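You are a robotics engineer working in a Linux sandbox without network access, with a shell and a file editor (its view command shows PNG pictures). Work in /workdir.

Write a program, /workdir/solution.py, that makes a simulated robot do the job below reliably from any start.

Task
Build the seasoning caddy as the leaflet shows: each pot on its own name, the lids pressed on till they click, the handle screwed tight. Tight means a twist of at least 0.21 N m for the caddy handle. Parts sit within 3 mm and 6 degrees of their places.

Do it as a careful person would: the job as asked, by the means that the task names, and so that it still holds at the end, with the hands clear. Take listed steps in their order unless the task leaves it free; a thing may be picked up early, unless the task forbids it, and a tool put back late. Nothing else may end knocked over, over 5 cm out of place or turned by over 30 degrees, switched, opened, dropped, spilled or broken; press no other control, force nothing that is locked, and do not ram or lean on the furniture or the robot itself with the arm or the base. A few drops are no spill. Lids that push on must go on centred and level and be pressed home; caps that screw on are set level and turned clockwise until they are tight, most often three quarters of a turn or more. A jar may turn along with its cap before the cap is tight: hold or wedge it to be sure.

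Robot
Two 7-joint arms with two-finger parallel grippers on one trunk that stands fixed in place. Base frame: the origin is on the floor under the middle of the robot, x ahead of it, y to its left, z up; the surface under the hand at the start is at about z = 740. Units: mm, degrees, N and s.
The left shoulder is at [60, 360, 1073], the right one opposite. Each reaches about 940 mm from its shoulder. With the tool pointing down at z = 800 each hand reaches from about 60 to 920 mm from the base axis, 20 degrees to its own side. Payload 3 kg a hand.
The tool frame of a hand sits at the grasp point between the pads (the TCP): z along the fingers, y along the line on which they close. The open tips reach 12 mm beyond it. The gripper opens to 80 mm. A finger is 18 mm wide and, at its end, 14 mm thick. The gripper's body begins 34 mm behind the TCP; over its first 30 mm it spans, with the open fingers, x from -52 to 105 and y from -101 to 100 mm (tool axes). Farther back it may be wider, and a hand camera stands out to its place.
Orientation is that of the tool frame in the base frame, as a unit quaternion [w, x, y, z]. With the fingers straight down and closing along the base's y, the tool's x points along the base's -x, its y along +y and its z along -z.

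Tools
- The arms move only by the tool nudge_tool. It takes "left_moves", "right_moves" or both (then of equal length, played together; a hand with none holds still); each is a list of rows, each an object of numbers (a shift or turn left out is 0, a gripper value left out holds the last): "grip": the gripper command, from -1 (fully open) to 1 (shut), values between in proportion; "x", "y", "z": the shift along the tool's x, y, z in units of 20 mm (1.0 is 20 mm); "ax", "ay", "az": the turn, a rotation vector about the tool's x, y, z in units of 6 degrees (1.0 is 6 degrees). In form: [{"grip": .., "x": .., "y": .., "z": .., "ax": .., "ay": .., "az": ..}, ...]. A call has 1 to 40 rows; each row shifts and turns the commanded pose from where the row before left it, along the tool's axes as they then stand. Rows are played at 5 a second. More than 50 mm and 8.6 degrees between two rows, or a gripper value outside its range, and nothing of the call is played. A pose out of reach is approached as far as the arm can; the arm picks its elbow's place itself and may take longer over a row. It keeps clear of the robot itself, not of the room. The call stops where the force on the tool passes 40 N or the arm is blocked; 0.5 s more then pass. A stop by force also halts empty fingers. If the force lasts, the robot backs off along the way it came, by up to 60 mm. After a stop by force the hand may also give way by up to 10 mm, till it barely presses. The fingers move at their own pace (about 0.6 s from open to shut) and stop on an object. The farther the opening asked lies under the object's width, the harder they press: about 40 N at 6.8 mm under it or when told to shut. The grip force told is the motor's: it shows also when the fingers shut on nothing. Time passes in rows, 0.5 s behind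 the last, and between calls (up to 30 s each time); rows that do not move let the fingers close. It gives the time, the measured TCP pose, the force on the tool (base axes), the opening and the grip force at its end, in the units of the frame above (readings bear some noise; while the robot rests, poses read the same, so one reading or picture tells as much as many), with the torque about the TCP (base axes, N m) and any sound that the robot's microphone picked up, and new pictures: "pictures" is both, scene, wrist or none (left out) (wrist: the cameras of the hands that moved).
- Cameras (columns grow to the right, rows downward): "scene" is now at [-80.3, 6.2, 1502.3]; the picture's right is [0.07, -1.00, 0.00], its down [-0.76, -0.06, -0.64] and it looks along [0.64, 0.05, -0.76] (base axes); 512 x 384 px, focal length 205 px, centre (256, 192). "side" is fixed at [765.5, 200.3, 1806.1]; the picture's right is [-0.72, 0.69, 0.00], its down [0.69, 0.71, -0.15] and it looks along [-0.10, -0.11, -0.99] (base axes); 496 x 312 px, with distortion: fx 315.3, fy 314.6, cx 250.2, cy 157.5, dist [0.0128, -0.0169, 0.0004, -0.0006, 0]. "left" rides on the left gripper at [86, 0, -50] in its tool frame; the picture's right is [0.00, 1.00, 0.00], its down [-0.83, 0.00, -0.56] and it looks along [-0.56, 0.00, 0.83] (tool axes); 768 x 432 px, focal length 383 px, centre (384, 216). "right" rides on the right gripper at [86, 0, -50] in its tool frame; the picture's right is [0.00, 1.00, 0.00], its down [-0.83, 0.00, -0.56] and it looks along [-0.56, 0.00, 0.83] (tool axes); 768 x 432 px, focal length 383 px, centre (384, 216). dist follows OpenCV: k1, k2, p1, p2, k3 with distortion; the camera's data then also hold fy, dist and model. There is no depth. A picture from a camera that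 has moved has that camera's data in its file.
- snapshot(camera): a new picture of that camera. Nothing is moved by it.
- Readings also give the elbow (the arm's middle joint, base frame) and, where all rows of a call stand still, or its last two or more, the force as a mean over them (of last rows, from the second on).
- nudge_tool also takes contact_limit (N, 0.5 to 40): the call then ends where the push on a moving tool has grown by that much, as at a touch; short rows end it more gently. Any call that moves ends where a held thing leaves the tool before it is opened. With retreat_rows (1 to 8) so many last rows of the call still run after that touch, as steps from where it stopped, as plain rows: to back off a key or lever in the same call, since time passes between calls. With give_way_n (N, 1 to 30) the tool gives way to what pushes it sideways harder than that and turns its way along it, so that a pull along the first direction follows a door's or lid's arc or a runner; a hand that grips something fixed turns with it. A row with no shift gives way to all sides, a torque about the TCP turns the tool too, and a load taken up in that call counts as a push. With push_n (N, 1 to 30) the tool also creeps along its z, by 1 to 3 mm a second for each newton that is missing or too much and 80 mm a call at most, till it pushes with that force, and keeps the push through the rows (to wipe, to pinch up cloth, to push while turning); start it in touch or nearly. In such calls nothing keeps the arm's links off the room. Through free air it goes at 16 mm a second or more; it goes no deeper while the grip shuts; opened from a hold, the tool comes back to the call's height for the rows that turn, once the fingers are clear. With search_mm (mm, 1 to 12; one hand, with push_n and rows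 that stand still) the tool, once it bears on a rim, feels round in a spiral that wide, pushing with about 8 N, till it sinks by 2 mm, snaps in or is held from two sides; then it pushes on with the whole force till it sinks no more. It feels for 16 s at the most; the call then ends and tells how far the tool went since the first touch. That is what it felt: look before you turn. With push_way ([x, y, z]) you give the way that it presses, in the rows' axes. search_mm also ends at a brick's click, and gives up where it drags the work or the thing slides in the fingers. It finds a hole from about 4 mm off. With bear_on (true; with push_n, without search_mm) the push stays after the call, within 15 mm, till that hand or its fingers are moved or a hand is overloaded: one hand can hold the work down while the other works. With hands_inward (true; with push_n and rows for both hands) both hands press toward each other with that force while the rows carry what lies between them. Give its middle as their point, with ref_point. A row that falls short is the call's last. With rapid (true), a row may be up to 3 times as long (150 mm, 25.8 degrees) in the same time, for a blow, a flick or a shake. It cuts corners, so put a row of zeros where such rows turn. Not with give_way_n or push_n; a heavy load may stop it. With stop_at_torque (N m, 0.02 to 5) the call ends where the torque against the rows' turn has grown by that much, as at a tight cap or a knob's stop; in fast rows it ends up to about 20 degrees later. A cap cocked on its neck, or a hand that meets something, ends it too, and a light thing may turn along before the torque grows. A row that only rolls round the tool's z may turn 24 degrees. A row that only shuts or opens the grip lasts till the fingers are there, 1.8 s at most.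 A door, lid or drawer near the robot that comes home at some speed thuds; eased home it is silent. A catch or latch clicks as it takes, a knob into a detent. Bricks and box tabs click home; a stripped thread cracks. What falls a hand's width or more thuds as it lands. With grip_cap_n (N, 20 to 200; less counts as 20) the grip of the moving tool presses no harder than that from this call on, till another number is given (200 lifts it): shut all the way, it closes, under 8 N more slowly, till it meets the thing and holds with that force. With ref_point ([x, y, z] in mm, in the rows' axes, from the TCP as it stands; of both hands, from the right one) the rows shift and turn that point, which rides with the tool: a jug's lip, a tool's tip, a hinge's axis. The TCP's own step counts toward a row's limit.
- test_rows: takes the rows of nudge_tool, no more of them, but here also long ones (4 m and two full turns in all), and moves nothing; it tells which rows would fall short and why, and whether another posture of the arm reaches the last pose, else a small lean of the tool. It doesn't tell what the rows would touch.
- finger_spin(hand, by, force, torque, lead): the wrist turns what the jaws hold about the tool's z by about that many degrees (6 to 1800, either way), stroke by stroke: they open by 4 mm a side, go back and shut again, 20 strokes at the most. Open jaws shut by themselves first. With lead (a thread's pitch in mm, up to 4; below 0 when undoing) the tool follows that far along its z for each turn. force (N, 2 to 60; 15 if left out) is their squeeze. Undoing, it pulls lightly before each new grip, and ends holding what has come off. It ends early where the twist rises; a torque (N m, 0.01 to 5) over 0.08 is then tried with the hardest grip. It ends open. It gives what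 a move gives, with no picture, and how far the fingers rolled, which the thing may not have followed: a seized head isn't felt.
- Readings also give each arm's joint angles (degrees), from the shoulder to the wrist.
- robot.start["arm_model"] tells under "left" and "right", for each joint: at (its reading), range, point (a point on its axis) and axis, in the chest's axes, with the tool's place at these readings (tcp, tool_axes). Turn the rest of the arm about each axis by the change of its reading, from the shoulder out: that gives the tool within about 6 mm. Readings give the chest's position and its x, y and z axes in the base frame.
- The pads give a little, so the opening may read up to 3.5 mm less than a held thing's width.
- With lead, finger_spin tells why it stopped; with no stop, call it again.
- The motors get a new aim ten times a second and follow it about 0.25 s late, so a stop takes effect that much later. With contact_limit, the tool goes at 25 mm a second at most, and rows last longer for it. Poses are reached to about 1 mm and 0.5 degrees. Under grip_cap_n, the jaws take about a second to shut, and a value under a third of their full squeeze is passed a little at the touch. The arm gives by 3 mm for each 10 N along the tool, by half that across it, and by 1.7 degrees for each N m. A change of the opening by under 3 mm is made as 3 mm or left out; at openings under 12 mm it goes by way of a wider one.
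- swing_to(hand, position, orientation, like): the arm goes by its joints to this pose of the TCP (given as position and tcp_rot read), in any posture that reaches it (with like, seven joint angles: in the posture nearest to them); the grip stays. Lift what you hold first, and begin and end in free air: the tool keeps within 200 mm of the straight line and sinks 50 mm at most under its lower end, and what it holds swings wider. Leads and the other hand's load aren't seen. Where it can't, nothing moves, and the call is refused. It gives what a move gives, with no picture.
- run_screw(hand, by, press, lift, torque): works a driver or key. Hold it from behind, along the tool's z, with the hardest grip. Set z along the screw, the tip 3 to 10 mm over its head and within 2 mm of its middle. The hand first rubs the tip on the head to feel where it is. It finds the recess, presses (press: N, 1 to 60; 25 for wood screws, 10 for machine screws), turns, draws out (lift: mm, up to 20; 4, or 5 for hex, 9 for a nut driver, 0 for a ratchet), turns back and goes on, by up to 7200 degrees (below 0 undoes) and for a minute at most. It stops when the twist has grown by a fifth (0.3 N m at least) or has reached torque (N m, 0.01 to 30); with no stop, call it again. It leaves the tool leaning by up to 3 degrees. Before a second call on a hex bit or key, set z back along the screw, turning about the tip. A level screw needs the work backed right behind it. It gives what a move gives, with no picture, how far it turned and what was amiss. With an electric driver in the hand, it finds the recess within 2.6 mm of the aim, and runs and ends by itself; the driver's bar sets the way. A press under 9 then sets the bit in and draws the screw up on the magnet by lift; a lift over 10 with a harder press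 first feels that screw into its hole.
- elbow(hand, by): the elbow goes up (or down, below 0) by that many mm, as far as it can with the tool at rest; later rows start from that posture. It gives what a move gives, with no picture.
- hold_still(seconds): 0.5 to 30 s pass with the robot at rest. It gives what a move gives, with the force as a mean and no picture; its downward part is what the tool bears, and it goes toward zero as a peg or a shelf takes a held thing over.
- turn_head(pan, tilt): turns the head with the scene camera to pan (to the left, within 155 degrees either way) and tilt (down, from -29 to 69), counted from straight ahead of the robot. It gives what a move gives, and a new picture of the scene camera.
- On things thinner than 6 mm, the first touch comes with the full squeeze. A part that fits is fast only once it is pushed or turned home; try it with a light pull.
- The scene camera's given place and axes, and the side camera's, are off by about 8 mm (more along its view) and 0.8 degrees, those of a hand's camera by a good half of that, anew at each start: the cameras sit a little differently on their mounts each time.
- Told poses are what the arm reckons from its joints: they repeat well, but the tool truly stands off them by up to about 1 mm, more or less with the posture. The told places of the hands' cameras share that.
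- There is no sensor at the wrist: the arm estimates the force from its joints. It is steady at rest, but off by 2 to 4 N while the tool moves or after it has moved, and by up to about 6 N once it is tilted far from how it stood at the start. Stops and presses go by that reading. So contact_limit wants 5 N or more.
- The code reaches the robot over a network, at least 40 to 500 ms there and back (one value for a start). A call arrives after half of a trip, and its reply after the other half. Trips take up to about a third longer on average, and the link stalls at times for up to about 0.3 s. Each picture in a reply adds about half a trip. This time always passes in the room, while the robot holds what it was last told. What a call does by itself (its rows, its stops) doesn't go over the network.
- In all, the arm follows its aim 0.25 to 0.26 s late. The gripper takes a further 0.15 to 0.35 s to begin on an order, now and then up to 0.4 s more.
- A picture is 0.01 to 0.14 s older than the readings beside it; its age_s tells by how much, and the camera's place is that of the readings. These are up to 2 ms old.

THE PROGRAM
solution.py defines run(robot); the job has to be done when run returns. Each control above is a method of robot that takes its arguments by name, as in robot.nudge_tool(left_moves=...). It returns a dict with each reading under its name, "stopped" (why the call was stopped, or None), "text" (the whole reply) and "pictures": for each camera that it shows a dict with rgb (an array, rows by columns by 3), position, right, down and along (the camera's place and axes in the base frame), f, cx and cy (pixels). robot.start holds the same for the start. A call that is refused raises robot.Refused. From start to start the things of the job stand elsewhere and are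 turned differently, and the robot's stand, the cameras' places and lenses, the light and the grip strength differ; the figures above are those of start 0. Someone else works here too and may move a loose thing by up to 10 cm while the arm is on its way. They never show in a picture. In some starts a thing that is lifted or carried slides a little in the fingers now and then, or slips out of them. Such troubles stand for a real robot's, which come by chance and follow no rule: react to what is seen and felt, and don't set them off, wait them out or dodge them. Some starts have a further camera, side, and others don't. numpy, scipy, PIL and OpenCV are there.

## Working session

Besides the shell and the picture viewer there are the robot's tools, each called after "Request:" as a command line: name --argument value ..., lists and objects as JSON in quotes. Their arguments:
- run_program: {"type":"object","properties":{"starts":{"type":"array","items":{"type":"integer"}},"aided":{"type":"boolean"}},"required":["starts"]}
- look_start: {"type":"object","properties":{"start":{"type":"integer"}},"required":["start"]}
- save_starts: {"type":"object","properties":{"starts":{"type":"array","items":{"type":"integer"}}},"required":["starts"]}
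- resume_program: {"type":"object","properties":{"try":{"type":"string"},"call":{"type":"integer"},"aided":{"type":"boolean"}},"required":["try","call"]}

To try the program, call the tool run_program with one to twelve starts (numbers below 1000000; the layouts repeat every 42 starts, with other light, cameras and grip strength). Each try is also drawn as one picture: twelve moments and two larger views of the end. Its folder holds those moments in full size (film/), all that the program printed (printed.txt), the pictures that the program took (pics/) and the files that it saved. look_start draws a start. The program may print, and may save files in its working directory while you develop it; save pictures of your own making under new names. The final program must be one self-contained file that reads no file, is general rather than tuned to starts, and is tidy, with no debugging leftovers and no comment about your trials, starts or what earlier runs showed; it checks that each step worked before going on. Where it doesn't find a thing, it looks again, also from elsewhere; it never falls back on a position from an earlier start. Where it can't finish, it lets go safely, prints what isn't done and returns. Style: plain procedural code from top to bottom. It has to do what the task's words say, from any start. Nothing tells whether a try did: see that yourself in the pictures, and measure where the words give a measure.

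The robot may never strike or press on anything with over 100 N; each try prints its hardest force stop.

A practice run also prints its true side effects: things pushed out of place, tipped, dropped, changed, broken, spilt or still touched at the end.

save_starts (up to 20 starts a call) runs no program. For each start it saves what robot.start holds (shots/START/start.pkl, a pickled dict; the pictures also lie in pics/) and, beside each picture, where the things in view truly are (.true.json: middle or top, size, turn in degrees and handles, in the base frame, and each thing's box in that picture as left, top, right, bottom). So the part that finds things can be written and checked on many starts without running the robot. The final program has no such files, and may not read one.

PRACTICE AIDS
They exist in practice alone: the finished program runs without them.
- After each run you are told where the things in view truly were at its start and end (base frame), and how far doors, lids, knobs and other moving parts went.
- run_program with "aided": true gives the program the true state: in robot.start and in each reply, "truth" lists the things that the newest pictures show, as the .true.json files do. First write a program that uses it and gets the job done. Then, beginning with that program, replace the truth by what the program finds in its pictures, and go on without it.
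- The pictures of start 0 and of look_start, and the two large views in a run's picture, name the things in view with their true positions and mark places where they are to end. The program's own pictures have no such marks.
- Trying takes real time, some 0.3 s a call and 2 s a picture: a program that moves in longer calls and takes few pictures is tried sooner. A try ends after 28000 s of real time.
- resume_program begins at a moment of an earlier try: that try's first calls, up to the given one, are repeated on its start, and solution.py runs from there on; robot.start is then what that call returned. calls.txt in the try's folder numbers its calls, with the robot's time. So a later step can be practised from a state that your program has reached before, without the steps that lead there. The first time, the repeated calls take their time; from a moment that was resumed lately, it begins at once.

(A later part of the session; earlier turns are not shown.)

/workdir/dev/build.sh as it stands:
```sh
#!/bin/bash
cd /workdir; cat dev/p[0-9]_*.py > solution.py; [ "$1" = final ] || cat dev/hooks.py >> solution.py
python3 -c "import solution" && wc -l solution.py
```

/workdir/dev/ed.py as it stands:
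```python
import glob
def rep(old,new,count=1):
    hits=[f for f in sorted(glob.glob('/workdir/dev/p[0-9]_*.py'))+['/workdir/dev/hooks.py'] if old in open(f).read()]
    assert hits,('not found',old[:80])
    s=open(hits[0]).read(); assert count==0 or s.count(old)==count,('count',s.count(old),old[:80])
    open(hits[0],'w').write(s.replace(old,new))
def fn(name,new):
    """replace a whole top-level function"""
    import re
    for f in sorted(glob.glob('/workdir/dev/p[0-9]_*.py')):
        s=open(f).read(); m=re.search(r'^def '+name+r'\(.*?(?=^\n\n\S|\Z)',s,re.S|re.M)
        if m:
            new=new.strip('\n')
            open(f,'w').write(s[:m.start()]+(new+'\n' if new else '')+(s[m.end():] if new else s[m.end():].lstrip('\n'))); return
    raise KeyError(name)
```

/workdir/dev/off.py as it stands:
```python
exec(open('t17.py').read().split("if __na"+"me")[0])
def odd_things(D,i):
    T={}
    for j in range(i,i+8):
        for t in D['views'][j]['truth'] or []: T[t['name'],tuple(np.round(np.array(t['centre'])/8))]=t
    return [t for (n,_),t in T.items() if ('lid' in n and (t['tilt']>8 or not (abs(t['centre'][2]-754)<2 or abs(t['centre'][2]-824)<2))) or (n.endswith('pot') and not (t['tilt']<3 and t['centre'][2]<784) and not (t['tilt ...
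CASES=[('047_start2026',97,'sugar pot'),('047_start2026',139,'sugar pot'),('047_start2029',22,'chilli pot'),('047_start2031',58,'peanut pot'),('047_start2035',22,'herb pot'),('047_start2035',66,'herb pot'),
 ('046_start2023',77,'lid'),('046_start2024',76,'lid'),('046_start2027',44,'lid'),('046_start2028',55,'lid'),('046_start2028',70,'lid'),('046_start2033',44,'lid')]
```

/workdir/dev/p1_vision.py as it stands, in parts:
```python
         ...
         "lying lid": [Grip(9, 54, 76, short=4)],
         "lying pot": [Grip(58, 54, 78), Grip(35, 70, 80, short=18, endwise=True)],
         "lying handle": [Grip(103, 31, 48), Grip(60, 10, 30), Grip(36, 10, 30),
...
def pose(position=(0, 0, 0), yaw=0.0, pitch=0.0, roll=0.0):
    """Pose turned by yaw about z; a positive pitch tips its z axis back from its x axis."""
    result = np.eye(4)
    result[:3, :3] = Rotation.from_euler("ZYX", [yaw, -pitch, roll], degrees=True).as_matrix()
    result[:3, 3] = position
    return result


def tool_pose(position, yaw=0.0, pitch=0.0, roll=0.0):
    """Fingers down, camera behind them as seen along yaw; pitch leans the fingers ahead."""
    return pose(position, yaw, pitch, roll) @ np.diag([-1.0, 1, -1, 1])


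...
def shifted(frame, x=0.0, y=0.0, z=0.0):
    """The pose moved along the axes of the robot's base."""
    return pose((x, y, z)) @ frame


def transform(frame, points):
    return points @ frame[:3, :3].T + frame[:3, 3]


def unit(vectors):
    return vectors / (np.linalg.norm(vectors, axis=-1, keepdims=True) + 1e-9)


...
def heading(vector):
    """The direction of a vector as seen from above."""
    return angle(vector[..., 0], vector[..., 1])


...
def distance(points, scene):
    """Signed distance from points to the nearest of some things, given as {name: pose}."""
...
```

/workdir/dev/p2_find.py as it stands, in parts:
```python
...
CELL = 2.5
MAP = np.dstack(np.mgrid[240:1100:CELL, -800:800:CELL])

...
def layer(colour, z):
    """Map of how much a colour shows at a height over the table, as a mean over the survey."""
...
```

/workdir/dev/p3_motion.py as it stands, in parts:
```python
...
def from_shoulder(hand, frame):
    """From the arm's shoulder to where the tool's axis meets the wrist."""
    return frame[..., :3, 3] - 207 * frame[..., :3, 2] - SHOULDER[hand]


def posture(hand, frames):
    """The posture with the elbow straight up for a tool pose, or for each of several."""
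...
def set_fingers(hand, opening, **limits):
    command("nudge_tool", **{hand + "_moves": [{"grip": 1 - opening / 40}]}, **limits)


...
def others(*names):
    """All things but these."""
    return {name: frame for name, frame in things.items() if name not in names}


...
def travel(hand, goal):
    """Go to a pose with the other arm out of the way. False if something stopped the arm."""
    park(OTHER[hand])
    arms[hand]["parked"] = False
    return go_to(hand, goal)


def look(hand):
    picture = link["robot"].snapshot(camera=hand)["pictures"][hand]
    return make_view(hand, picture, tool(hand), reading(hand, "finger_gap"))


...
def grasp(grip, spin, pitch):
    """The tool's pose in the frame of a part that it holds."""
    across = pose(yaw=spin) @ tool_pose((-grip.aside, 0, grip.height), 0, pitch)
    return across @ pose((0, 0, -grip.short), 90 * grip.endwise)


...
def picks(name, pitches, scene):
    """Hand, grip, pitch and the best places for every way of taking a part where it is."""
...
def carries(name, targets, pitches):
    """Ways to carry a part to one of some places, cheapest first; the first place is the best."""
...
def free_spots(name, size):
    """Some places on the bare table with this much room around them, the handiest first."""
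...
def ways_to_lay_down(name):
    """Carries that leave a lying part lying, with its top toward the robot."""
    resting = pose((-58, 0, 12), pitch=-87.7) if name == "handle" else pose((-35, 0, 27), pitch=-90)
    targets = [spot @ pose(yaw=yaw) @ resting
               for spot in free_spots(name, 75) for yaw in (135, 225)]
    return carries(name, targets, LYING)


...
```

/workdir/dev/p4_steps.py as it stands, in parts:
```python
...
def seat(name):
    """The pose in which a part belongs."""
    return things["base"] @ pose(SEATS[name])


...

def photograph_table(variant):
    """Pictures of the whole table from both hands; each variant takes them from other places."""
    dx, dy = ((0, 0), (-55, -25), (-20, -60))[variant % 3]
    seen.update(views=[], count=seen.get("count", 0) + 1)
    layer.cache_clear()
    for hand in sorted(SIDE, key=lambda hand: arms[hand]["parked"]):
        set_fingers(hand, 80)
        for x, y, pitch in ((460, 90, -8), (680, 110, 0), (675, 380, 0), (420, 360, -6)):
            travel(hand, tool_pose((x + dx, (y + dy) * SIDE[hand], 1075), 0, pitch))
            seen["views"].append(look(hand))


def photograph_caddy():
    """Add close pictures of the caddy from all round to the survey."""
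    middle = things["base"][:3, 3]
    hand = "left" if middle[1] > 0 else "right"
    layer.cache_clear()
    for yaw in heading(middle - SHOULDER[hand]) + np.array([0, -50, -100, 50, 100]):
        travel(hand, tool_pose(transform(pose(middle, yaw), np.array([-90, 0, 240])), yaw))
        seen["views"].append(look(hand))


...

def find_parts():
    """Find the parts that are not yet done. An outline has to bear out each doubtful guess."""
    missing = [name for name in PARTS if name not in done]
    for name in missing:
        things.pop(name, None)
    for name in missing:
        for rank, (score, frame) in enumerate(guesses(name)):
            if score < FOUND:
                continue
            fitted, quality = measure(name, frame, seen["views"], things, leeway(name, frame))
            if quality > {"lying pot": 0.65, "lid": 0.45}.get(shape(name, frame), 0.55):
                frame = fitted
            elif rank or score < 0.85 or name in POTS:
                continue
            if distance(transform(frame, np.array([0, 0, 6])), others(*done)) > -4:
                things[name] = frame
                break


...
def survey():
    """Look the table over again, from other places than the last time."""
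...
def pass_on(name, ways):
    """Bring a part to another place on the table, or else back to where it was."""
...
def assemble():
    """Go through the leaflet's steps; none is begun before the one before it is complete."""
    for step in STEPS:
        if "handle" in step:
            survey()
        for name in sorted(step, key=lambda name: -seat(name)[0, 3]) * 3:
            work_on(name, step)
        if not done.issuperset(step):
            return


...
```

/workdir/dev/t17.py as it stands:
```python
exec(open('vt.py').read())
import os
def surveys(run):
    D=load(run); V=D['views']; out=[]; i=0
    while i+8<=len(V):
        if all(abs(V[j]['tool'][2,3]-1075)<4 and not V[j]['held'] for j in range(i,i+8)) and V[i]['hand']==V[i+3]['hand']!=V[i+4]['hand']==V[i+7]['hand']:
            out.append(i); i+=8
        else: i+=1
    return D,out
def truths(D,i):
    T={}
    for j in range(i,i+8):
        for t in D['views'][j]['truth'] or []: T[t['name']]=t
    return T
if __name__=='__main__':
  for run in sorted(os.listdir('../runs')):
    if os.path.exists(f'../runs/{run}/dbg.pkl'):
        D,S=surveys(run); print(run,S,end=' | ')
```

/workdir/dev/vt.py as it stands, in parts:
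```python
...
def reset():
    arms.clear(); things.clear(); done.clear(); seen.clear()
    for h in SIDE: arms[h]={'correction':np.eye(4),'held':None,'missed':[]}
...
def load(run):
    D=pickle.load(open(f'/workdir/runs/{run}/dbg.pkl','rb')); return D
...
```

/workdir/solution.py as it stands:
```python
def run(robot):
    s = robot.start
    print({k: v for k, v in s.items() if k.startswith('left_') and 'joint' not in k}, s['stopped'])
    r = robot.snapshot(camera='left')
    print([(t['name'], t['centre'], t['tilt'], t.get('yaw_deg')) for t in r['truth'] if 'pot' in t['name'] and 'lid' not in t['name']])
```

Request:
resume_program --try "052_start3003" --call 197 --aided true

```text
start 3003: the program ran to its end; ended at 375 s after 1 calls; force stops 0; side effects: caddy herb is still touched; picture: runs/053_start3003/film.png
truly, at the start (base frame, mm): caddy base middle [668.0, 122.0, 766.0], turned -90.0 degrees; caddy well plate middle [425.0, -10.0, 741.0], turned 61.0 degrees; chilli seasoning pot middle [720.0, 341.0, 775.0], turned 104.0 degrees; sugar seasoning pot middle [801.0, 202.0, 775.0], turned 96.0 degrees; peanut seasoning pot middle [545.0, 407.0, 775.0], turned 161.0 degrees; herb seasoning pot middle [759.0, 441.0, 775.0], turned -4.0 degrees; seasoning pot lid middle [463.0, 162.0, 754.0], turned -109.0 degrees; seasoning pot lid middle [592.0, 283.0, 754.0], turned -66.0 degrees; seasoning pot lid middle [876.0, -152.0, 754.0], turned 4.0 degrees; seasoning pot lid middle [734.0, -307.0, 754.0], turned 119.0 degrees; caddy handle middle [796.0, -54.0, 754.0], turned 4.0 degrees; wooden plate rest middle [630.0, -120.0, 747.0], turned -90.0 degrees; wooden peg stand middle [620.0, -255.0, 751.0], turned -90.0 degrees
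truly, at the end (base frame, mm): caddy base middle [667.0, 121.0, 766.0], turned -90.0 degrees; caddy well plate middle [666.0, 120.0, 777.0], turned 90.0 degrees; chilli seasoning pot middle [719.0, 340.0, 775.0], turned 103.0 degrees; sugar seasoning pot middle [801.0, 202.0, 775.0], turned 96.0 degrees; peanut seasoning pot middle [708.0, 162.0, 782.0], turned 138.0 degrees; herb seasoning pot middle [792.0, 322.0, 770.0], turned 22.0 degrees; seasoning pot lid middle [463.0, 162.0, 754.0], turned -109.0 degrees; seasoning pot lid middle [592.0, 283.0, 754.0], turned -66.0 degrees; seasoning pot lid middle [876.0, -152.0, 754.0], turned 4.0 degrees; seasoning pot lid middle [734.0, -307.0, 754.0], turned 119.0 degrees; caddy handle middle [796.0, -54.0, 754.0], turned 4.0 degrees; caddy leaflet middle [948.0, 124.0, 873.0], turned -90.0 degrees; wooden peg stand middle [620.0, -255.0, 751.0], turned -90.0 degrees
{'left_position': [787.9, 328.3, 784.1], 'left_tcp_rot': [0.0, -0.24, 0.971, 0.003], 'left_contact_force': [-0.6, 1.6, 0.1], 'left_mean force': [-0.75, 1.47, -0.11], 'left_moment': [-0.27, -0.19, -0.01], 'left_finger_gap': 57.9, 'left_finger_force': 26.1, 'left_elbow': [362.9, 344.0, 1193.0]} None
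[('chilli seasoning pot', [719.0, 340.0, 775.0], 0, None), ('sugar seasoning pot', [801.0, 202.0, 775.0], 0, None), ('peanut seasoning pot', [708.0, 162.0, 782.0], 0, None), ('herb seasoning pot', [792.0, 322.0, 770.0], 84, None)]
```

Request:
resume_program --try "052_start3003" --call 235 --aided true

```text
start 3003: the program ran to its end; ended at 459 s after 1 calls; force stops 0; side effects: caddy herb is still touched; picture: runs/054_start3003/film.png
truly, at the start (base frame, mm): caddy base middle [668.0, 122.0, 766.0], turned -90.0 degrees; caddy well plate middle [425.0, -10.0, 741.0], turned 61.0 degrees; chilli seasoning pot middle [720.0, 341.0, 775.0], turned 104.0 degrees; sugar seasoning pot middle [801.0, 202.0, 775.0], turned 96.0 degrees; peanut seasoning pot middle [545.0, 407.0, 775.0], turned 161.0 degrees; herb seasoning pot middle [759.0, 441.0, 775.0], turned -4.0 degrees; seasoning pot lid middle [463.0, 162.0, 754.0], turned -109.0 degrees; seasoning pot lid middle [592.0, 283.0, 754.0], turned -66.0 degrees; seasoning pot lid middle [876.0, -152.0, 754.0], turned 4.0 degrees; seasoning pot lid middle [734.0, -307.0, 754.0], turned 119.0 degrees; caddy handle middle [796.0, -54.0, 754.0], turned 4.0 degrees; wooden plate rest middle [630.0, -120.0, 747.0], turned -90.0 degrees; wooden peg stand middle [620.0, -255.0, 751.0], turned -90.0 degrees
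truly, at the end (base frame, mm): caddy base middle [667.0, 121.0, 766.0], turned -90.0 degrees; caddy well plate middle [666.0, 120.0, 777.0], turned 90.0 degrees; chilli seasoning pot middle [719.0, 340.0, 775.0], turned 103.0 degrees; sugar seasoning pot middle [801.0, 202.0, 775.0], turned 96.0 degrees; peanut seasoning pot middle [708.0, 162.0, 782.0], turned 138.0 degrees; herb seasoning pot middle [810.0, 287.0, 770.0], turned 22.0 degrees; seasoning pot lid middle [463.0, 162.0, 754.0], turned -109.0 degrees; seasoning pot lid middle [592.0, 283.0, 754.0], turned -66.0 degrees; seasoning pot lid middle [876.0, -152.0, 754.0], turned 4.0 degrees; seasoning pot lid middle [734.0, -307.0, 754.0], turned 119.0 degrees; caddy handle middle [796.0, -54.0, 754.0], turned 4.0 degrees; caddy leaflet middle [948.0, 124.0, 873.0], turned -90.0 degrees; wooden peg stand middle [620.0, -255.0, 751.0], turned -90.0 degrees
{'left_position': [806.0, 293.1, 783.6], 'left_tcp_rot': [0.0, -0.241, 0.97, 0.002], 'left_contact_force': [-0.4, -0.5, -0.5], 'left_mean force': [-0.21, -0.31, -0.34], 'left_moment': [0.18, -0.02, 0.1], 'left_finger_gap': 57.8, 'left_finger_force': 26.1, 'left_elbow': [369.9, 330.0, 1170.0]} None
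[('chilli seasoning pot', [719.0, 340.0, 775.0], 0, None), ('sugar seasoning pot', [801.0, 202.0, 775.0], 0, None), ('peanut seasoning pot', [708.0, 162.0, 782.0], 0, None), ('herb seasoning pot', [810.0, 287.0, 770.0], 84, None)]
```

```bash
cd /workdir/runs; ls 053_start3003/pics 053_start3003/film | tail -20; python3 - <<'EOF'
import cv2,glob,numpy as np
a=[cv2.imread(sorted(glob.glob(f'/workdir/runs/{r}_start3003/pics/*left.png'))[-1])[::-1,::-1] for r in ('053','054')]
cv2.imwrite('/workdir/dev/m.png',np.hstack([cv2.resize(x[:260,130:640],None,fx=1.25,fy=1.25) for x in a]))
EOF
grep -h -B8 "< pick = True" 0[345]*/trace.txt | grep -o "\[[ 0-9.-]*\] F.*gap [67][0-9]\.[0-9]" | awk '$0 !~ /gap 6[345]/' | sed 's/F.*gap/gap/' | head -20
```

```text
053_start3003/film:
00_0s.png
01_17s.png
02_37s.png
03_62s.png
04_96s.png
05_119s.png
06_142s.png
07_185s.png
08_219s.png
09_273s.png
10_320s.png
11_375s.png

053_start3003/pics:
233_left.json
233_left.png
[541.9 274.  807.8] gap 78.1
[541.6 274.3 797.8] gap 78.1
[738.6 203.7 784. ] gap 69.8
[420.  -79.9 829.8] gap 79.7
[401.8 -63.4 782.9] gap 79.7
[402.  -63.4 774.6] gap 79.4
[339.9 -17.2 808.9] gap 78.4
[339.9 -17.4 798.6] gap 78.4
[649.6  52.1 881.5] gap 78.4
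[674.4 294.1 777. ] gap 78.4
[674.6 295.  766.5] gap 78.4
[540.1 179.1 809. ] gap 77.8
[540.2 179.  798. ] gap 77.8
[463.6 327.9 872.9] gap 79.7
[620.9 495.1 776.8] gap 79.7
[620.9 495.2 769.4] gap 79.7
[458.9 -79.8 808.1] gap 78.4
[459.3 -79.7 798.1] gap 78.4
[623.  301.1 808.4] gap 77.8
[622.7 300.6 798.8] gap 77.8
```

View /workdir/dev/m.png

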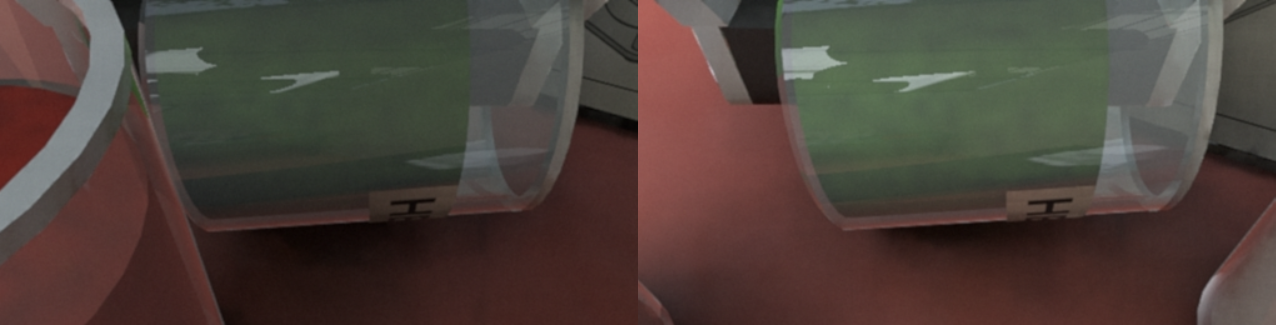

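```bash
cd /workdir/dev; mkdir -p bak9; cp p[1-4]_*.py bak9/; cat > e71.py <<'EOF'
from ed import *
rep('Grip(35, 70, 80, short=18, endwise=True)','Grip(35, 70, 80, short=22, endwise=True)')
rep('np.mgrid[240:1100:CELL','np.mgrid[200:1100:CELL')
fn('photograph_table','''
def photograph(hand, poses):
    """Add a picture from each of these tool poses to the survey."""
    layer.cache_clear()
    for frame in poses:
        travel(hand, frame)
        seen["views"].append(look(hand))


def photograph_table(variant):
    """Pictures of the table from both hands; each variant takes them from other places."""
    dx, dy = ((0, 0), (-55, -25), (-20, -60))[variant % 3]
    places = (460, 90, -8), (680, 110, 0), (675, 380, 0), (420, 360, -6)
    seen.update(views=[], count=seen.get("count", 0) + 1)
    for hand in sorted(SIDE, key=lambda hand: arms[hand]["parked"]):
        set_fingers(hand, 80)
        photograph(hand, [tool_pose((x + dx, (y + dy) * SIDE[hand], 1075), 0, pitch)
                          for x, y, pitch in places])


def photograph_near_edge():
    """Add pictures of the strip of the table next to the robot, where a pot may have rolled."""
    for hand in sorted(SIDE, key=lambda hand: arms[hand]["parked"]):
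        photograph(hand, [tool_pose((400, y * SIDE[hand], 1075), 0, -25) for y in (100, 250, 400)])
''')
fn('photograph_caddy','''
def photograph_caddy():
    """Add close pictures of the caddy from all round."""
    middle = things["base"][:3, 3]
    hand = "left" if middle[1] > 0 else "right"
    yaws = heading(middle - SHOULDER[hand]) + np.array([0, -50, -100, 50, 100])
    photograph(hand, [tool_pose(middle, yaw) @ pose((90, 0, -240)) for yaw in yaws])
''')
rep('''    find_parts()
    lost = [name for name in due() if name in POTS + LIDS and name not in things]
''','''    find_parts()
    if any(name not in things for name in due()):
        photograph_near_edge()
        find_parts()
    lost = [name for name in due() if name in POTS + LIDS and name not in things]
''')
rep('-seat(name)[0, 3]) * 3:','-seat(name)[0, 3]) * 4:')
EOF
python3 e71.py; ./build.sh; awk 'length>100' p[1-4]_*.py; cat > t39.py <<'EOF'
exec(open('off.py').read())
m=np.array([600,20,740.]); print(np.allclose(tool_pose(transform(pose(m,30),np.array([-90,0,240])),30), tool_pose(m,30)@pose((90,0,-240))))
for h in SIDE:
    reset()
    print(h,[np.round(posture(h,tool_pose((400,y*SIDE[h],1075),0,-25)).joints) for y in (100,250,400)])
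reset(); D=load('051_start2047'); d=D['views'][-12]; use(D,range(0,8)); things.update(D['views'][17]['things'])
for x in (250,290,330):
  row=[]
  for y in range(-500,501,125):
    c=''
    for yaw in (0,90,180,270):
        things['herb pot']=pose((x,y,TABLE),yaw)@pose((-35,0,27),pitch=-90)
        c+=str(min(9,sum(1 for _ in picks('herb pot',LYING,things))))
    row.append(f'{y}:{c}')
  print(x,*row)
EOF
time python3 t39.py
```

```text
1793 solution.py
True
left [array([ 32.,  -8.,   0., 125.,  13.,  85.,  28.]), array([ 14., -18.,   0., 135.,   6.,  87.,  13.]), array([ -5., -20.,   0., 137.,  -2.,  88.,  -5.])]
right [array([ 32.,  -8.,   0., 125.,  13.,  85.,  28.]), array([ 14., -18.,   0., 135.,   6.,  87.,  13.]), array([ -5., -20.,   0., 137.,  -2.,  88.,  -5.])]
250 -500:9439 -375:1000 -250:6700 -125:9999 0:9999 125:9999 250:6007 375:1000 500:0000
290 -500:9999 -375:8808 -250:8959 -125:9999 0:9999 125:9999 250:8959 375:8808 500:1014
330 -500:9889 -375:9889 -250:9979 -125:9999 0:9999 125:9999 250:9979 375:9988 500:1113
real	0m7.887s
user	0m7.916s
sys	0m0.180s
```

```bash
cd /workdir/dev; cat > x13.py <<'EOF'

# ---- practice only: lay one pot in the near strip, and one elsewhere that is then taken endwise
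_rng = np.random.default_rng()
_A, _B = _rng.permutation(POTS)[:2].tolist()
_assemble = assemble
def assemble():
    rest = pose((-35, 0, 27), pitch=-90)
    x, y = _rng.uniform(285, 315), _rng.uniform(-220, 260)
    if _A in things:
        ok = pass_on(_A, carries(_A, [pose((x, y, TABLE), yaw) @ rest for yaw in _rng.permutation([90, 120, 240, 270, 60, 300])[:4]], STAND_UP))
        _T.setdefault('tw', []).append(f'LAID {_A} {x:.0f} {y:.0f} {ok}')
    if _B in things:
        ok = pass_on(_B, ways_to_lay(_B))
        both = GRIPS['lying pot']; GRIPS['lying pot'] = both[1:]
        for _ in range(3):
            ok = ok and pass_on(_B, ways_to_lay_down(_B))
            _T['tw'].append(f'ENDWISE {_B} {ok}')
        GRIPS['lying pot'] = both
    survey()
    _assemble()
def ways_to_lay(name):
    return carries(name, [s @ pose(yaw=yaw) @ pose((-35, 0, 27), pitch=-90) for s in free_spots(name, 75)[:4] for yaw in (135, 225)], STAND_UP)
del STEPS[2:]
EOF
./build.sh; cat x13.py >> ../solution.py
```

```text
1793 solution.py
```

Request:
run_program --starts '[2054,2055,2056,2057,2058,2059]' --aided true

```text
start 2054: the program ran to its end; ended at 595 s after 330 calls; force stops 0; side effects: none; picture: runs/055_start2054/film.png
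truly, at the start (base frame, mm): caddy base middle [480.0, 87.0, 766.0], turned -137.0 degrees; caddy well plate middle [563.0, -151.0, 755.0], turned -101.0 degrees; chilli seasoning pot middle [670.0, 310.0, 775.0], turned 46.0 degrees; sugar seasoning pot middle [766.0, 274.0, 775.0], turned 45.0 degrees; peanut seasoning pot middle [731.0, 23.0, 775.0], turned -74.0 degrees; herb seasoning pot middle [785.0, 150.0, 775.0], turned 144.0 degrees; seasoning pot lid middle [864.0, 469.0, 754.0], turned 63.0 degrees; seasoning pot lid middle [680.0, 155.0, 754.0], turned 68.0 degrees; seasoning pot lid middle [766.0, -234.0, 754.0], turned 166.0 degrees; seasoning pot lid middle [821.0, -29.0, 754.0], turned -124.0 degrees; caddy handle middle [599.0, -351.0, 754.0], turned -132.0 degrees; wooden peg stand middle [638.0, -323.0, 751.0], turned -117.0 degrees; wooden plate rest middle [610.0, -159.0, 747.0], turned -98.0 degrees
truly, at the end (base frame, mm): caddy base middle [480.0, 90.0, 766.0], turned -137.0 degrees; caddy well plate middle [480.0, 90.0, 777.0], turned -47.0 degrees; chilli seasoning pot middle [483.0, 150.0, 782.0], turned -66.0 degrees; sugar seasoning pot middle [421.0, 92.0, 782.0], turned 45.0 degrees; peanut seasoning pot middle [539.0, 87.0, 782.0], turned -61.0 degrees; herb seasoning pot middle [478.0, 30.0, 782.0], turned 77.0 degrees; seasoning pot lid middle [864.0, 469.0, 754.0], turned 63.0 degrees; seasoning pot lid middle [680.0, 155.0, 754.0], turned 68.0 degrees; seasoning pot lid middle [766.0, -234.0, 754.0], turned 166.0 degrees; seasoning pot lid middle [821.0, -29.0, 754.0], turned -124.0 degrees; caddy handle middle [599.0, -351.0, 754.0], turned -132.0 degrees; wooden peg stand middle [638.0, -323.0, 751.0], turned -117.0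 degrees
Not done: lid 1, lid 2, lid 3, lid 4, handle
cpu 82 views 54 time 594.6 done 5 elbow 190 surveys 2 LAID herb pot 306 -117 False ENDWISE chilli pot True ENDWISE chilli pot True ENDWISE chilli pot True

start 2055: the program ran to its end; ended at 698 s after 396 calls; force stops 0; side effects: none; picture: runs/055_start2055/film.png
truly, at the start (base frame, mm): caddy base middle [564.0, 5.0, 766.0], turned -4.0 degrees; caddy well plate middle [618.0, -213.0, 755.0], turned -85.0 degrees; chilli seasoning pot middle [796.0, 316.0, 775.0], turned 141.0 degrees; sugar seasoning pot middle [694.0, 183.0, 775.0], turned 139.0 degrees; peanut seasoning pot middle [793.0, 147.0, 775.0], turned -129.0 degrees; herb seasoning pot middle [659.0, 300.0, 775.0], turned -136.0 degrees; seasoning pot lid middle [524.0, 205.0, 754.0], turned 91.0 degrees; seasoning pot lid middle [498.0, 326.0, 754.0], turned 54.0 degrees; seasoning pot lid middle [750.0, -71.0, 754.0], turned -169.0 degrees; seasoning pot lid middle [899.0, -224.0, 754.0], turned 18.0 degrees; caddy handle middle [722.0, -454.0, 754.0], turned -98.0 degrees; wooden plate rest middle [618.0, -213.0, 747.0], turned -85.0 degrees; wooden peg stand middle [674.0, -400.0, 751.0], turned -67.0 degrees
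truly, at the end (base frame, mm): caddy base middle [564.0, 5.0, 766.0], turned -4.0 degrees; caddy well plate middle [563.0, 5.0, 777.0], turned -94.0 degrees; chilli seasoning pot middle [518.0, -35.0, 782.0], turned 14.0 degrees; sugar seasoning pot middle [603.0, -40.0, 782.0], turned 122.0 degrees; peanut seasoning pot middle [523.0, 49.0, 782.0], turned 27.0 degrees; herb seasoning pot middle [609.0, 44.0, 782.0], turned -146.0 degrees; seasoning pot lid middle [524.0, 205.0, 754.0], turned 91.0 degrees; seasoning pot lid middle [498.0, 326.0, 754.0], turned 54.0 degrees; seasoning pot lid middle [750.0, -71.0, 754.0], turned -169.0 degrees; seasoning pot lid middle [899.0, -224.0, 754.0], turned 18.0 degrees; caddy handle middle [722.0, -454.0, 754.0], turned -98.0 degrees; wooden peg stand middle [674.0, -400.0, 751.0], turned -67.0 degrees; wooden plate rest middle [617.0, -214.0, 747.0], turned -85.0 degrees
Not done: lid 1, lid 2, lid 3, lid 4, handle
cpu 106 views 58 time 698.1 done 5 elbow 238 surveys 2 LAID sugar pot 309 24 True ENDWISE peanut pot True ENDWISE peanut pot True ENDWISE peanut pot True

start 2056: the program ran to its end; ended at 905 s after 468 calls; force stops 0; side effects: none; picture: runs/055_start2056/film.png
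truly, at the start (base frame, mm): caddy base middle [666.0, 127.0, 766.0], turned -86.0 degrees; caddy well plate middle [477.0, -96.0, 754.0], turned 86.0 degrees; chilli seasoning pot middle [749.0, 525.0, 775.0], turned 46.0 degrees; sugar seasoning pot middle [788.0, 336.0, 775.0], turned 0.0 degrees; peanut seasoning pot middle [501.0, 380.0, 775.0], turned -177.0 degrees; herb seasoning pot middle [595.0, 398.0, 775.0], turned 88.0 degrees; seasoning pot lid middle [472.0, 165.0, 754.0], turned 42.0 degrees; seasoning pot lid middle [664.0, 284.0, 754.0], turned -125.0 degrees; seasoning pot lid middle [815.0, 181.0, 754.0], turned -91.0 degrees; seasoning pot lid middle [895.0, -210.0, 754.0], turned -128.0 degrees; caddy handle middle [759.0, -193.0, 754.0], turned 8.0 degrees; wooden plate rest middle [564.0, -91.0, 747.0], turned -75.0 degrees; wooden peg stand middle [620.0, -255.0, 751.0], turned -90.0 degrees
truly, at the end (base frame, mm): caddy base middle [665.0, 125.0, 766.0], turned -86.0 degrees; caddy well plate middle [665.0, 126.0, 777.0], turned 94.0 degrees; chilli seasoning pot middle [620.0, 166.0, 782.0], turned 89.0 degrees; sugar seasoning pot middle [626.0, 81.0, 782.0], turned -35.0 degrees; peanut seasoning pot middle [705.0, 172.0, 782.0], turned 105.0 degrees; herb seasoning pot middle [710.0, 86.0, 782.0], turned 61.0 degrees; seasoning pot lid middle [472.0, 165.0, 754.0], turned 42.0 degrees; seasoning pot lid middle [664.0, 284.0, 754.0], turned -125.0 degrees; seasoning pot lid middle [698.0, -60.0, 754.0], turned -111.0 degrees; seasoning pot lid middle [895.0, -210.0, 754.0], turned -128.0 degrees; caddy handle middle [759.0, -193.0, 754.0], turned 8.0 degrees; wooden peg stand middle [620.0, -255.0, 751.0], turned -90.0 degrees
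Not done: lid 1, lid 2, lid 3, lid 4, handle
cpu 163 views 72 time 904.9 done 5 elbow 134 surveys 3 117 slip sugar pot [791. 339. 952.] 117 thud LAID sugar pot 304 -143 False ENDWISE chilli pot True ENDWISE chilli pot True ENDWISE chilli pot True

start 2057: the program ran to its end; ended at 714 s after 378 calls; force stops 0; side effects: none; picture: runs/055_start2057/film.png
truly, at the start (base frame, mm): caddy base middle [712.0, 11.0, 766.0], turned 92.0 degrees; caddy well plate middle [464.0, -224.0, 741.0], turned 100.0 degrees; chilli seasoning pot middle [550.0, 232.0, 775.0], turned 15.0 degrees; sugar seasoning pot middle [919.0, 303.0, 775.0], turned 13.0 degrees; peanut seasoning pot middle [572.0, 122.0, 775.0], turned -7.0 degrees; herb seasoning pot middle [684.0, 371.0, 775.0], turned 82.0 degrees; seasoning pot lid middle [695.0, 271.0, 754.0], turned 21.0 degrees; seasoning pot lid middle [768.0, 178.0, 754.0], turned -38.0 degrees; seasoning pot lid middle [782.0, -192.0, 754.0], turned 32.0 degrees; seasoning pot lid middle [501.0, -78.0, 754.0], turned 168.0 degrees; caddy handle middle [682.0, -456.0, 754.0], turned -35.0 degrees; wooden plate rest middle [630.0, -220.0, 747.0], turned -90.0 degrees; wooden peg stand middle [659.0, -382.0, 751.0], turned -88.0 degrees
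truly, at the end (base frame, mm): caddy base middle [710.0, 12.0, 766.0], turned 92.0 degrees; caddy well plate middle [710.0, 12.0, 777.0], turned 92.0 degrees; chilli seasoning pot middle [754.0, -28.0, 782.0], turned 134.0 degrees; sugar seasoning pot middle [749.0, 56.0, 782.0], turned -36.0 degrees; peanut seasoning pot middle [669.0, -31.0, 782.0], turned -1.0 degrees; herb seasoning pot middle [666.0, 51.0, 782.0], turned 39.0 degrees; seasoning pot lid middle [695.0, 271.0, 754.0], turned 21.0 degrees; seasoning pot lid middle [768.0, 178.0, 754.0], turned -38.0 degrees; seasoning pot lid middle [782.0, -192.0, 754.0], turned 32.0 degrees; seasoning pot lid middle [501.0, -78.0, 754.0], turned 168.0 degrees; caddy handle middle [682.0, -456.0, 754.0], turned -35.0 degrees; wooden peg stand middle [659.0, -382.0, 751.0], turned -88.0 degrees; wooden plate rest middle [639.0, -216.0, 747.0], turned -87.0 degrees
Not done: lid 1, lid 2, lid 3, lid 4, handle
cpu 165 views 75 time 713.5 done 5 elbow 238 surveys 4 146 slip peanut pot [571. 121. 914.] LAID chilli pot 290 -182 True ENDWISE peanut pot False ENDWISE peanut pot False ENDWISE peanut pot False

start 2058: the program ran to its end; ended at 847 s after 397 calls; force stops 0; side effects: none; picture: runs/055_start2058/film.png
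truly, at the start (base frame, mm): caddy base middle [723.0, 199.0, 766.0], turned 13.0 degrees; caddy well plate middle [530.0, -132.0, 755.0], turned -103.0 degrees; chilli seasoning pot middle [541.0, 439.0, 775.0], turned -151.0 degrees; sugar seasoning pot middle [792.0, 414.0, 775.0], turned 5.0 degrees; peanut seasoning pot middle [513.0, 175.0, 775.0], turned -124.0 degrees; herb seasoning pot middle [694.0, 454.0, 775.0], turned 140.0 degrees; seasoning pot lid middle [517.0, 303.0, 754.0], turned 15.0 degrees; seasoning pot lid middle [487.0, 38.0, 754.0], turned 6.0 degrees; seasoning pot lid middle [703.0, -332.0, 754.0], turned 89.0 degrees; seasoning pot lid middle [713.0, -170.0, 754.0], turned 39.0 degrees; caddy handle middle [387.0, -83.0, 754.0], turned 106.0 degrees; wooden plate rest middle [538.0, -164.0, 747.0], turned -89.0 degrees; wooden peg stand middle [620.0, -305.0, 751.0], turned -90.0 degrees
truly, at the end (base frame, mm): caddy base middle [723.0, 200.0, 766.0], turned 13.0 degrees; caddy well plate middle [724.0, 200.0, 777.0], turned -77.0 degrees; chilli seasoning pot middle [692.0, 149.0, 782.0], turned 160.0 degrees; sugar seasoning pot middle [774.0, 168.0, 782.0], turned -14.0 degrees; peanut seasoning pot middle [673.0, 231.0, 782.0], turned -82.0 degrees; herb seasoning pot middle [755.0, 251.0, 782.0], turned -177.0 degrees; seasoning pot lid middle [517.0, 303.0, 754.0], turned 15.0 degrees; seasoning pot lid middle [487.0, 38.0, 754.0], turned 6.0 degrees; seasoning pot lid middle [703.0, -332.0, 754.0], turned 89.0 degrees; seasoning pot lid middle [713.0, -170.0, 754.0], turned 39.0 degrees; caddy handle middle [387.0, -83.0, 754.0], turned 106.0 degrees; wooden peg stand middle [620.0, -305.0, 751.0], turned -90.0 degrees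; wooden plate rest middle [537.0, -165.0, 747.0], turned -88.0 degrees
Not done: lid 1, lid 2, lid 3, lid 4, handle
cpu 168 views 72 time 846.6 done 5 elbow 189 surveys 3 167 slip peanut pot [513. 174. 953.] 167 thud LAID chilli pot 301 246 True ENDWISE peanut pot False ENDWISE peanut pot False ENDWISE peanut pot False

start 2059: the program ran to its end; ended at 814 s after 407 calls; force stops 0; side effects: none; picture: runs/055_start2059/film.png
truly, at the start (base frame, mm): caddy base middle [507.0, 41.0, 766.0], turned -162.0 degrees; caddy well plate middle [683.0, -265.0, 755.0], turned -91.0 degrees; chilli seasoning pot middle [737.0, 235.0, 775.0], turned -59.0 degrees; sugar seasoning pot middle [795.0, 96.0, 775.0], turned -77.0 degrees; peanut seasoning pot middle [491.0, 203.0, 775.0], turned -59.0 degrees; herb seasoning pot middle [681.0, -25.0, 775.0], turned 100.0 degrees; seasoning pot lid middle [615.0, 261.0, 754.0], turned -159.0 degrees; seasoning pot lid middle [666.0, -127.0, 754.0], turned 91.0 degrees; seasoning pot lid middle [545.0, -196.0, 754.0], turned 10.0 degrees; seasoning pot lid middle [714.0, -554.0, 754.0], turned 147.0 degrees; caddy handle middle [738.0, -462.0, 754.0], turned 125.0 degrees; wooden plate rest middle [683.0, -265.0, 747.0], turned -91.0 degrees; wooden peg stand middle [620.0, -455.0, 751.0], turned -90.0 degrees
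truly, at the end (base frame, mm): caddy base middle [507.0, 41.0, 766.0], turned -162.0 degrees; caddy well plate middle [508.0, 41.0, 777.0], turned -72.0 degrees; chilli seasoning pot middle [535.0, 93.0, 782.0], turned 95.0 degrees; sugar seasoning pot middle [454.0, 67.0, 782.0], turned -93.0 degrees; peanut seasoning pot middle [562.0, 14.0, 782.0], turned -71.0 degrees; herb seasoning pot middle [480.0, -12.0, 782.0], turned -108.0 degrees; seasoning pot lid middle [615.0, 261.0, 754.0], turned -159.0 degrees; seasoning pot lid middle [666.0, -127.0, 754.0], turned 91.0 degrees; seasoning pot lid middle [545.0, -196.0, 754.0], turned 10.0 degrees; seasoning pot lid middle [714.0, -554.0, 754.0], turned 147.0 degrees; caddy handle middle [738.0, -462.0, 754.0], turned 125.0 degrees; wooden peg stand middle [620.0, -455.0, 751.0], turned -90.0 degrees
Not done: lid 1, lid 2, lid 3, lid 4, handle
cpu 106 views 59 time 813.4 done 5 elbow 329 surveys 2 562 10 (left hand): the arm was blocked (forearm on something outside); the com LAID chilli pot 313 216 True ENDWISE herb pot True ENDWISE herb pot True ENDWISE herb pot True
```

```bash
cd /workdir/dev; cat tr.sh; awk '$1>=520 && $1<=625' ../runs/055_start2059/trace.txt | grep -v "measure\|< find" | cut -c1-250 | head -50
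```

```text
#!/bin/bash
# tr.sh RUN from to : condensed trace
grep -v -e swing -e "'hand'" -e ELBOW -e "measure HELD" -e "< find_l" -e "< find_st" -e "find_in_seat" -e "tick_off" -e "measure  handle" -e "grip_cap_n" /workdir/runs/$1/trace.txt | awk -v a=$2 -v b=$3 '$1>=a && $1<=b' | cut -c1-${4:-190}
   531     < locate left = True
   538       . l 15  {'contact_limit': 7} [324.3 230.  775.7] F [-0.2, 1.0, 0.9] M -0.12 gap 78.0 0.1  
   541       . l 9  {'contact_limit': 5} [324.2 230.9 767. ] F [-1.3, -0.1, 2.2] M -0.07 gap 78.0 0.0  
   543       . l 1 1.0  [325.  230.9 766.4] F [-0.2, 0.9, 1.5] M -0.1 gap 53.3 29.0  
   545    < pick = True
   545    > set_down left ((<[740. -20. 740.] y0.0 t0.0> 210.80) (<[ 360. -140.  740.] y0.0 t0.0> 210.96) (<[540. 360. 740.] y0.0 t0.0> 330.00) (<[540. 360. 740.] y0.0 t0.0> 345.00) (<[420. 300. 740.] y0.0 t0.0> -9.46) (<[295.9 180.7 766.4] y-29.6 t9
   553        . l 1  {'hand': 'left'} [740.1 -20.5 999.8] F [0.9, -0.5, -3.4] M -0.39 gap 53.3 28.8  
   553     < swing left = None
   562       . l 11  {'contact_limit': 6} [741.2 -24.7 807.1] F [-0.4, -1.1, -3.2] M -0.51 gap 53.3 28.9 stopped in row 10 (left hand): the arm was blocked (forearm on something outside); the commanded pose is now t {'the left forearm leant on someth
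   564       . l 1   [741.  -23.8 807.5] F [-0.1, -0.9, -3.8] M -0.6 gap 53.3 28.9  {'the left forearm leant on something, up to 16 N': ''}
   565       . l 1 -0.44999999999999996  [741.3 -23.9 808. ] F [0.0, -0.9, -2.7] M -0.59 gap 58.4 0.1  
   566       . l 1 -0.75  [741.3 -23.9 808. ] F [0.0, -0.9, -2.8] M -0.59 gap 70.4 0.1  
   569    < set_down = True
   569   < pass_on = True
   569  < fit_part = True
   569  > fit_part chilli pot
   569   < tick_off chilli pot = False
   569   > pick chilli pot (1.20 right (58 54 78 0 0 False) 0 26.57 <[534.4  92.9 747. ] y-161.5 t0.0> 220.18)
   573      . r 1 -0.95 {'grip_cap_n': 200} [ 400.4 -400.  1075.2] F [-1.9, -1.7, 0.6] M -0.08 gap 75.7 0.1  
   578        . l 1  {'hand': 'left'} [ 400.2  400.3 1074.7] F [0.7, 0.7, 1.1] M -0.15 gap 70.4 0.1  
   578     < swing left = None
   582        . r 1  {'hand': 'right'} [ 740.9  -19.6 1000.2] F [-1.6, -0.6, 1.2] M -0.18 gap 75.7 0.0  
   582     < swing right = None
   586    < locate right = True
   594      . r 14  {'contact_limit': 7} [754.7 -16.8 807.9] F [-0.6, -1.3, 1.8] M -0.14 gap 75.7 0.1  
   597      . r 9  {'contact_limit': 5} [755.  -17.1 797.8] F [-0.7, -1.5, 1.9] M -0.05 gap 75.7 0.1  
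   599      . r 1 1.0  [754.8 -16.9 796.8] F [-0.7, -1.3, 1.3] M -0.07 gap 54.0 29.1  
   601    inhand truth-model (tool axes) [ 1.  -0.5 -1.5] tilt 0
   601   < pick = True
   601   > insert right chilli pot 220.18
   606    inhand truth-model (tool axes) [ 1.1 -0.3 -0.8] tilt 0
   612      . r 9  {'contact_limit': 8} [535.3  94.3 854.7] F [-0.4, -0.4, -0.3] M -0.04 gap 54.0 29.2  
   621       . r 27  {'contact_limit': 6} [535.1  94.8 803.4] F [-2.8, -0.7, 4.6] M -0.09 gap 54.0 28.7  
   621    < lower right = -1.64
   621   < insert = True
   624     . r 1 -0.625  [535.2  94.  801.5] F [-1.5, -0.2, 0.4] M -0.12 gap 65.0 0.1  
```

View /workdir/runs/055_start2059/film.png

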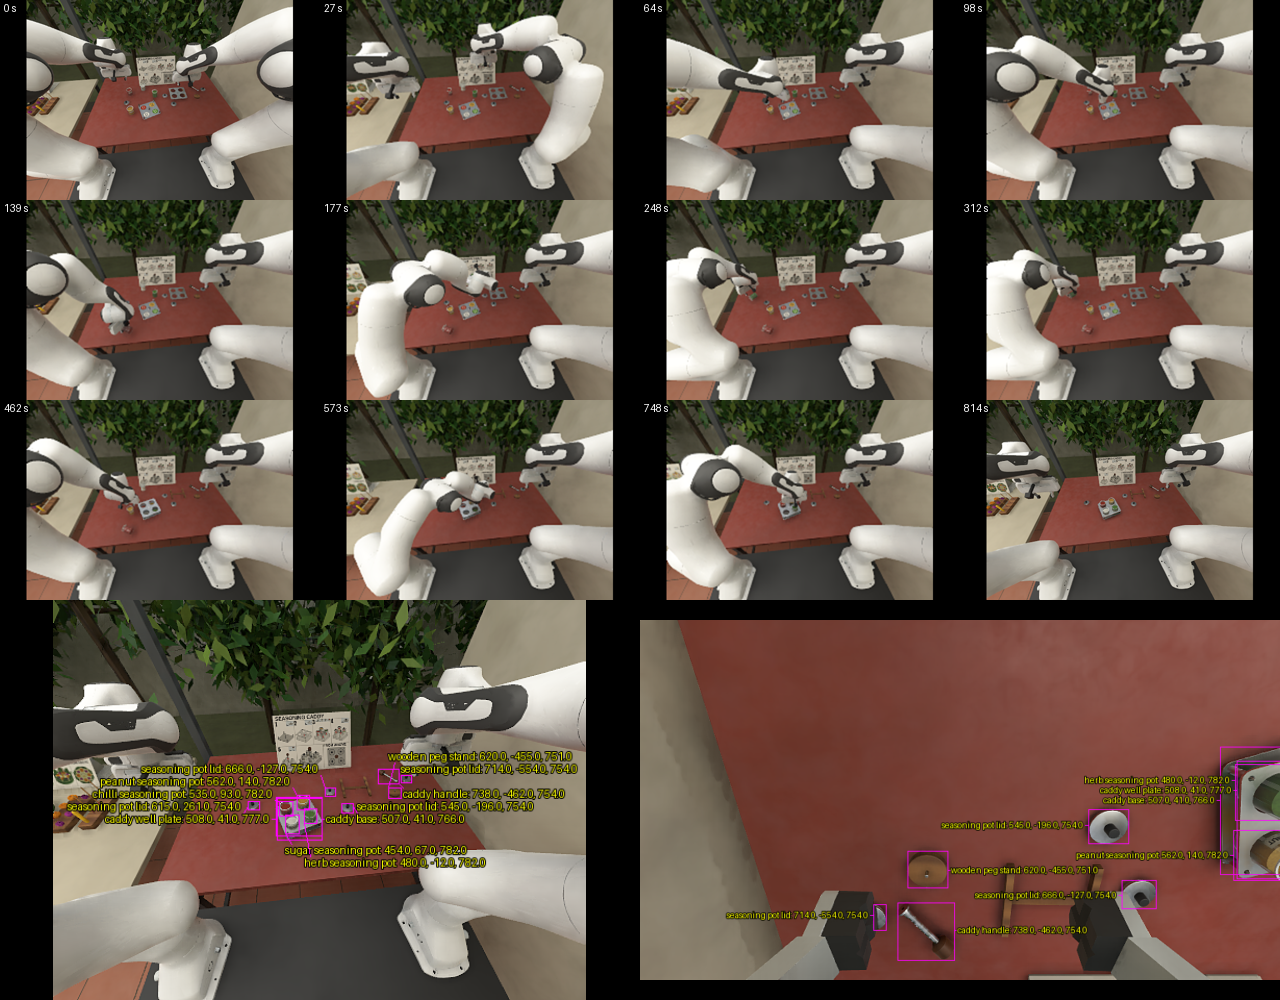

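```bash
cd /workdir/dev; grep -l "leant on\|was blocked" ../runs/*/trace.txt | while read f; do echo $f $(grep -h -o "the [a-z]* [a-z ]* leant on something, up to [0-9]* N\|blocked ([a-z ]*)" $f | sort | uniq -c | head -3 | tr '\n' ' '); done | cut -c1-220; grep -h "> pass_on chilli" ../runs/055_start2059/trace.txt | cut -c1-260; cat > t40.py <<'EOF'
exec(open('off.py').read())
reset(); D=load('055_start2059')
d=[v for v in D['views'] if 'peanut pot' in v['done']][0]; things.update(d['things'])
print({k:np.round(v[:3,3]) for k,v in things.items() if 'wall' not in k})
def wrist_of(hand, frames):
    line, along, side = from_shoulder(hand, frames), frames[..., :3, 2], SIDE[hand]
    forearm = line
    for _ in range(5):
        offset = unit(forearm - dot(forearm, along)[..., None] * along)
        wrist = line - 88 * offset
        reach = np.linalg.norm(wrist, axis=-1)
        slope = np.arccos(np.clip((reach ** 2 + 47600) / (786 * reach), -1, 1))[..., None] + 0.21
        across = unit(np.cross((0, 0, 1), wrist))
        forearm = np.cos(slope) * unit(wrist) + np.sin(slope) * np.cross(across, unit(wrist))
    return wrist+SHOULDER[hand], forearm
for pitch in (66,78,-66):
    G=shifted(pose((740,-20,740))@grasp(GRIPS['lying pot'][0],210.8,pitch),z=9)
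    w,f=wrist_of('left',G); P=posture('left',G)
    pts=w-np.outer(np.arange(0,300,40),f)
    print(pitch,np.round(P.joints),round(P.reach),'wrist',w,'fore',np.round(f,2),'dist',np.round(distance(pts,others('left wall','right wall','chilli pot'))))
EOF
python3 t40.py
```

```text
../runs/017_start36/trace.txt 10 blocked (forearm on something outside) 1 the right forearm leant on something, up to 25 N 2 the right forearm leant on something, up to 26 N
../runs/031_start44/trace.txt 4 blocked (forearm on something outside) 3 the right forearm leant on something, up to 16 N 1 the right forearm leant on something, up to 17 N
../runs/031_start75/trace.txt 1 blocked (forearm on something outside) 1 the right forearm leant on something, up to 42 N
../runs/055_start2056/trace.txt 1 the left wrist leant on something, up to 15 N 2 the left wrist leant on something, up to 16 N
../runs/055_start2059/trace.txt 1 blocked (forearm on something outside) 1 the left forearm leant on something, up to 16 N 1 the left forearm leant on something, up to 47 N
    83  > pass_on chilli pot ((167.89 left (58 54 78 0 0 False) -78 94.55 <[295.3 185.9 767. ] y60.0 t90.0> 192.00) (170.74 left (58 54 78 0 0 False) -78 109.55 <[295.3 185.9 767. ] y60.0 t90.0> 192.00) (177.48 left (58 54 78 9 0 False) -78 94.55 <[295.3 185.9
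   500   > pass_on chilli pot ((137.45 left (58 54 78 0 0 False) -78 192.00 <[740. -20. 740.] y0.0 t0.0> 210.80) (138.02 left (58 54 78 0 0 False) -78 192.00 <[ 360. -140.  740.] y0.0 t0.0> 210.96) (142.35 left (58 54 78 0 0 False) -78 192.00 <[540. 360. 740.]
{'leaflet': array([852., -70., 740.]), 'base': array([508.,  40., 740.]), 'plate': array([508.,  40., 776.]), 'herb pot': array([733., 384., 768.]), 'peanut pot': array([561.,  13., 747.]), 'chilli pot': array([297., 180., 767.]), 'sugar pot': array([796.,  97., 740.]), 'lid 1': array([615., 260., 740.]), 'lid 2': array([ 546., -195.,  740.]), 'lid 3': array([ 714., -553.,  740.]), 'lid 4': array([ 667., -126.,  740.]), 'handle': array([ 691., -494.,  758.])}
66 [  17.   84.    0.   27.   48.  115. -130.] 833 wrist [848.18 122.66 943.15] fore [ 0.89 -0.27 -0.36] dist [ 96. 134. 164. 184. 210. 239. 263. 271.]
78 [  15.   87.    0.   27.   57.  123. -128.] 856 wrist [868.8  137.26 903.3 ] fore [ 0.88 -0.24 -0.4 ] dist [ 60.  98. 130. 150. 176. 205. 238. 250.]
-66 [ 39.  61.   0.  74. -86.  59. -51.] 659 wrist [562.05 -46.65 941.97] fore [ 0.55 -0.45 -0.71] dist [129. 155. 183. 213. 246. 280. 315. 352.]
```

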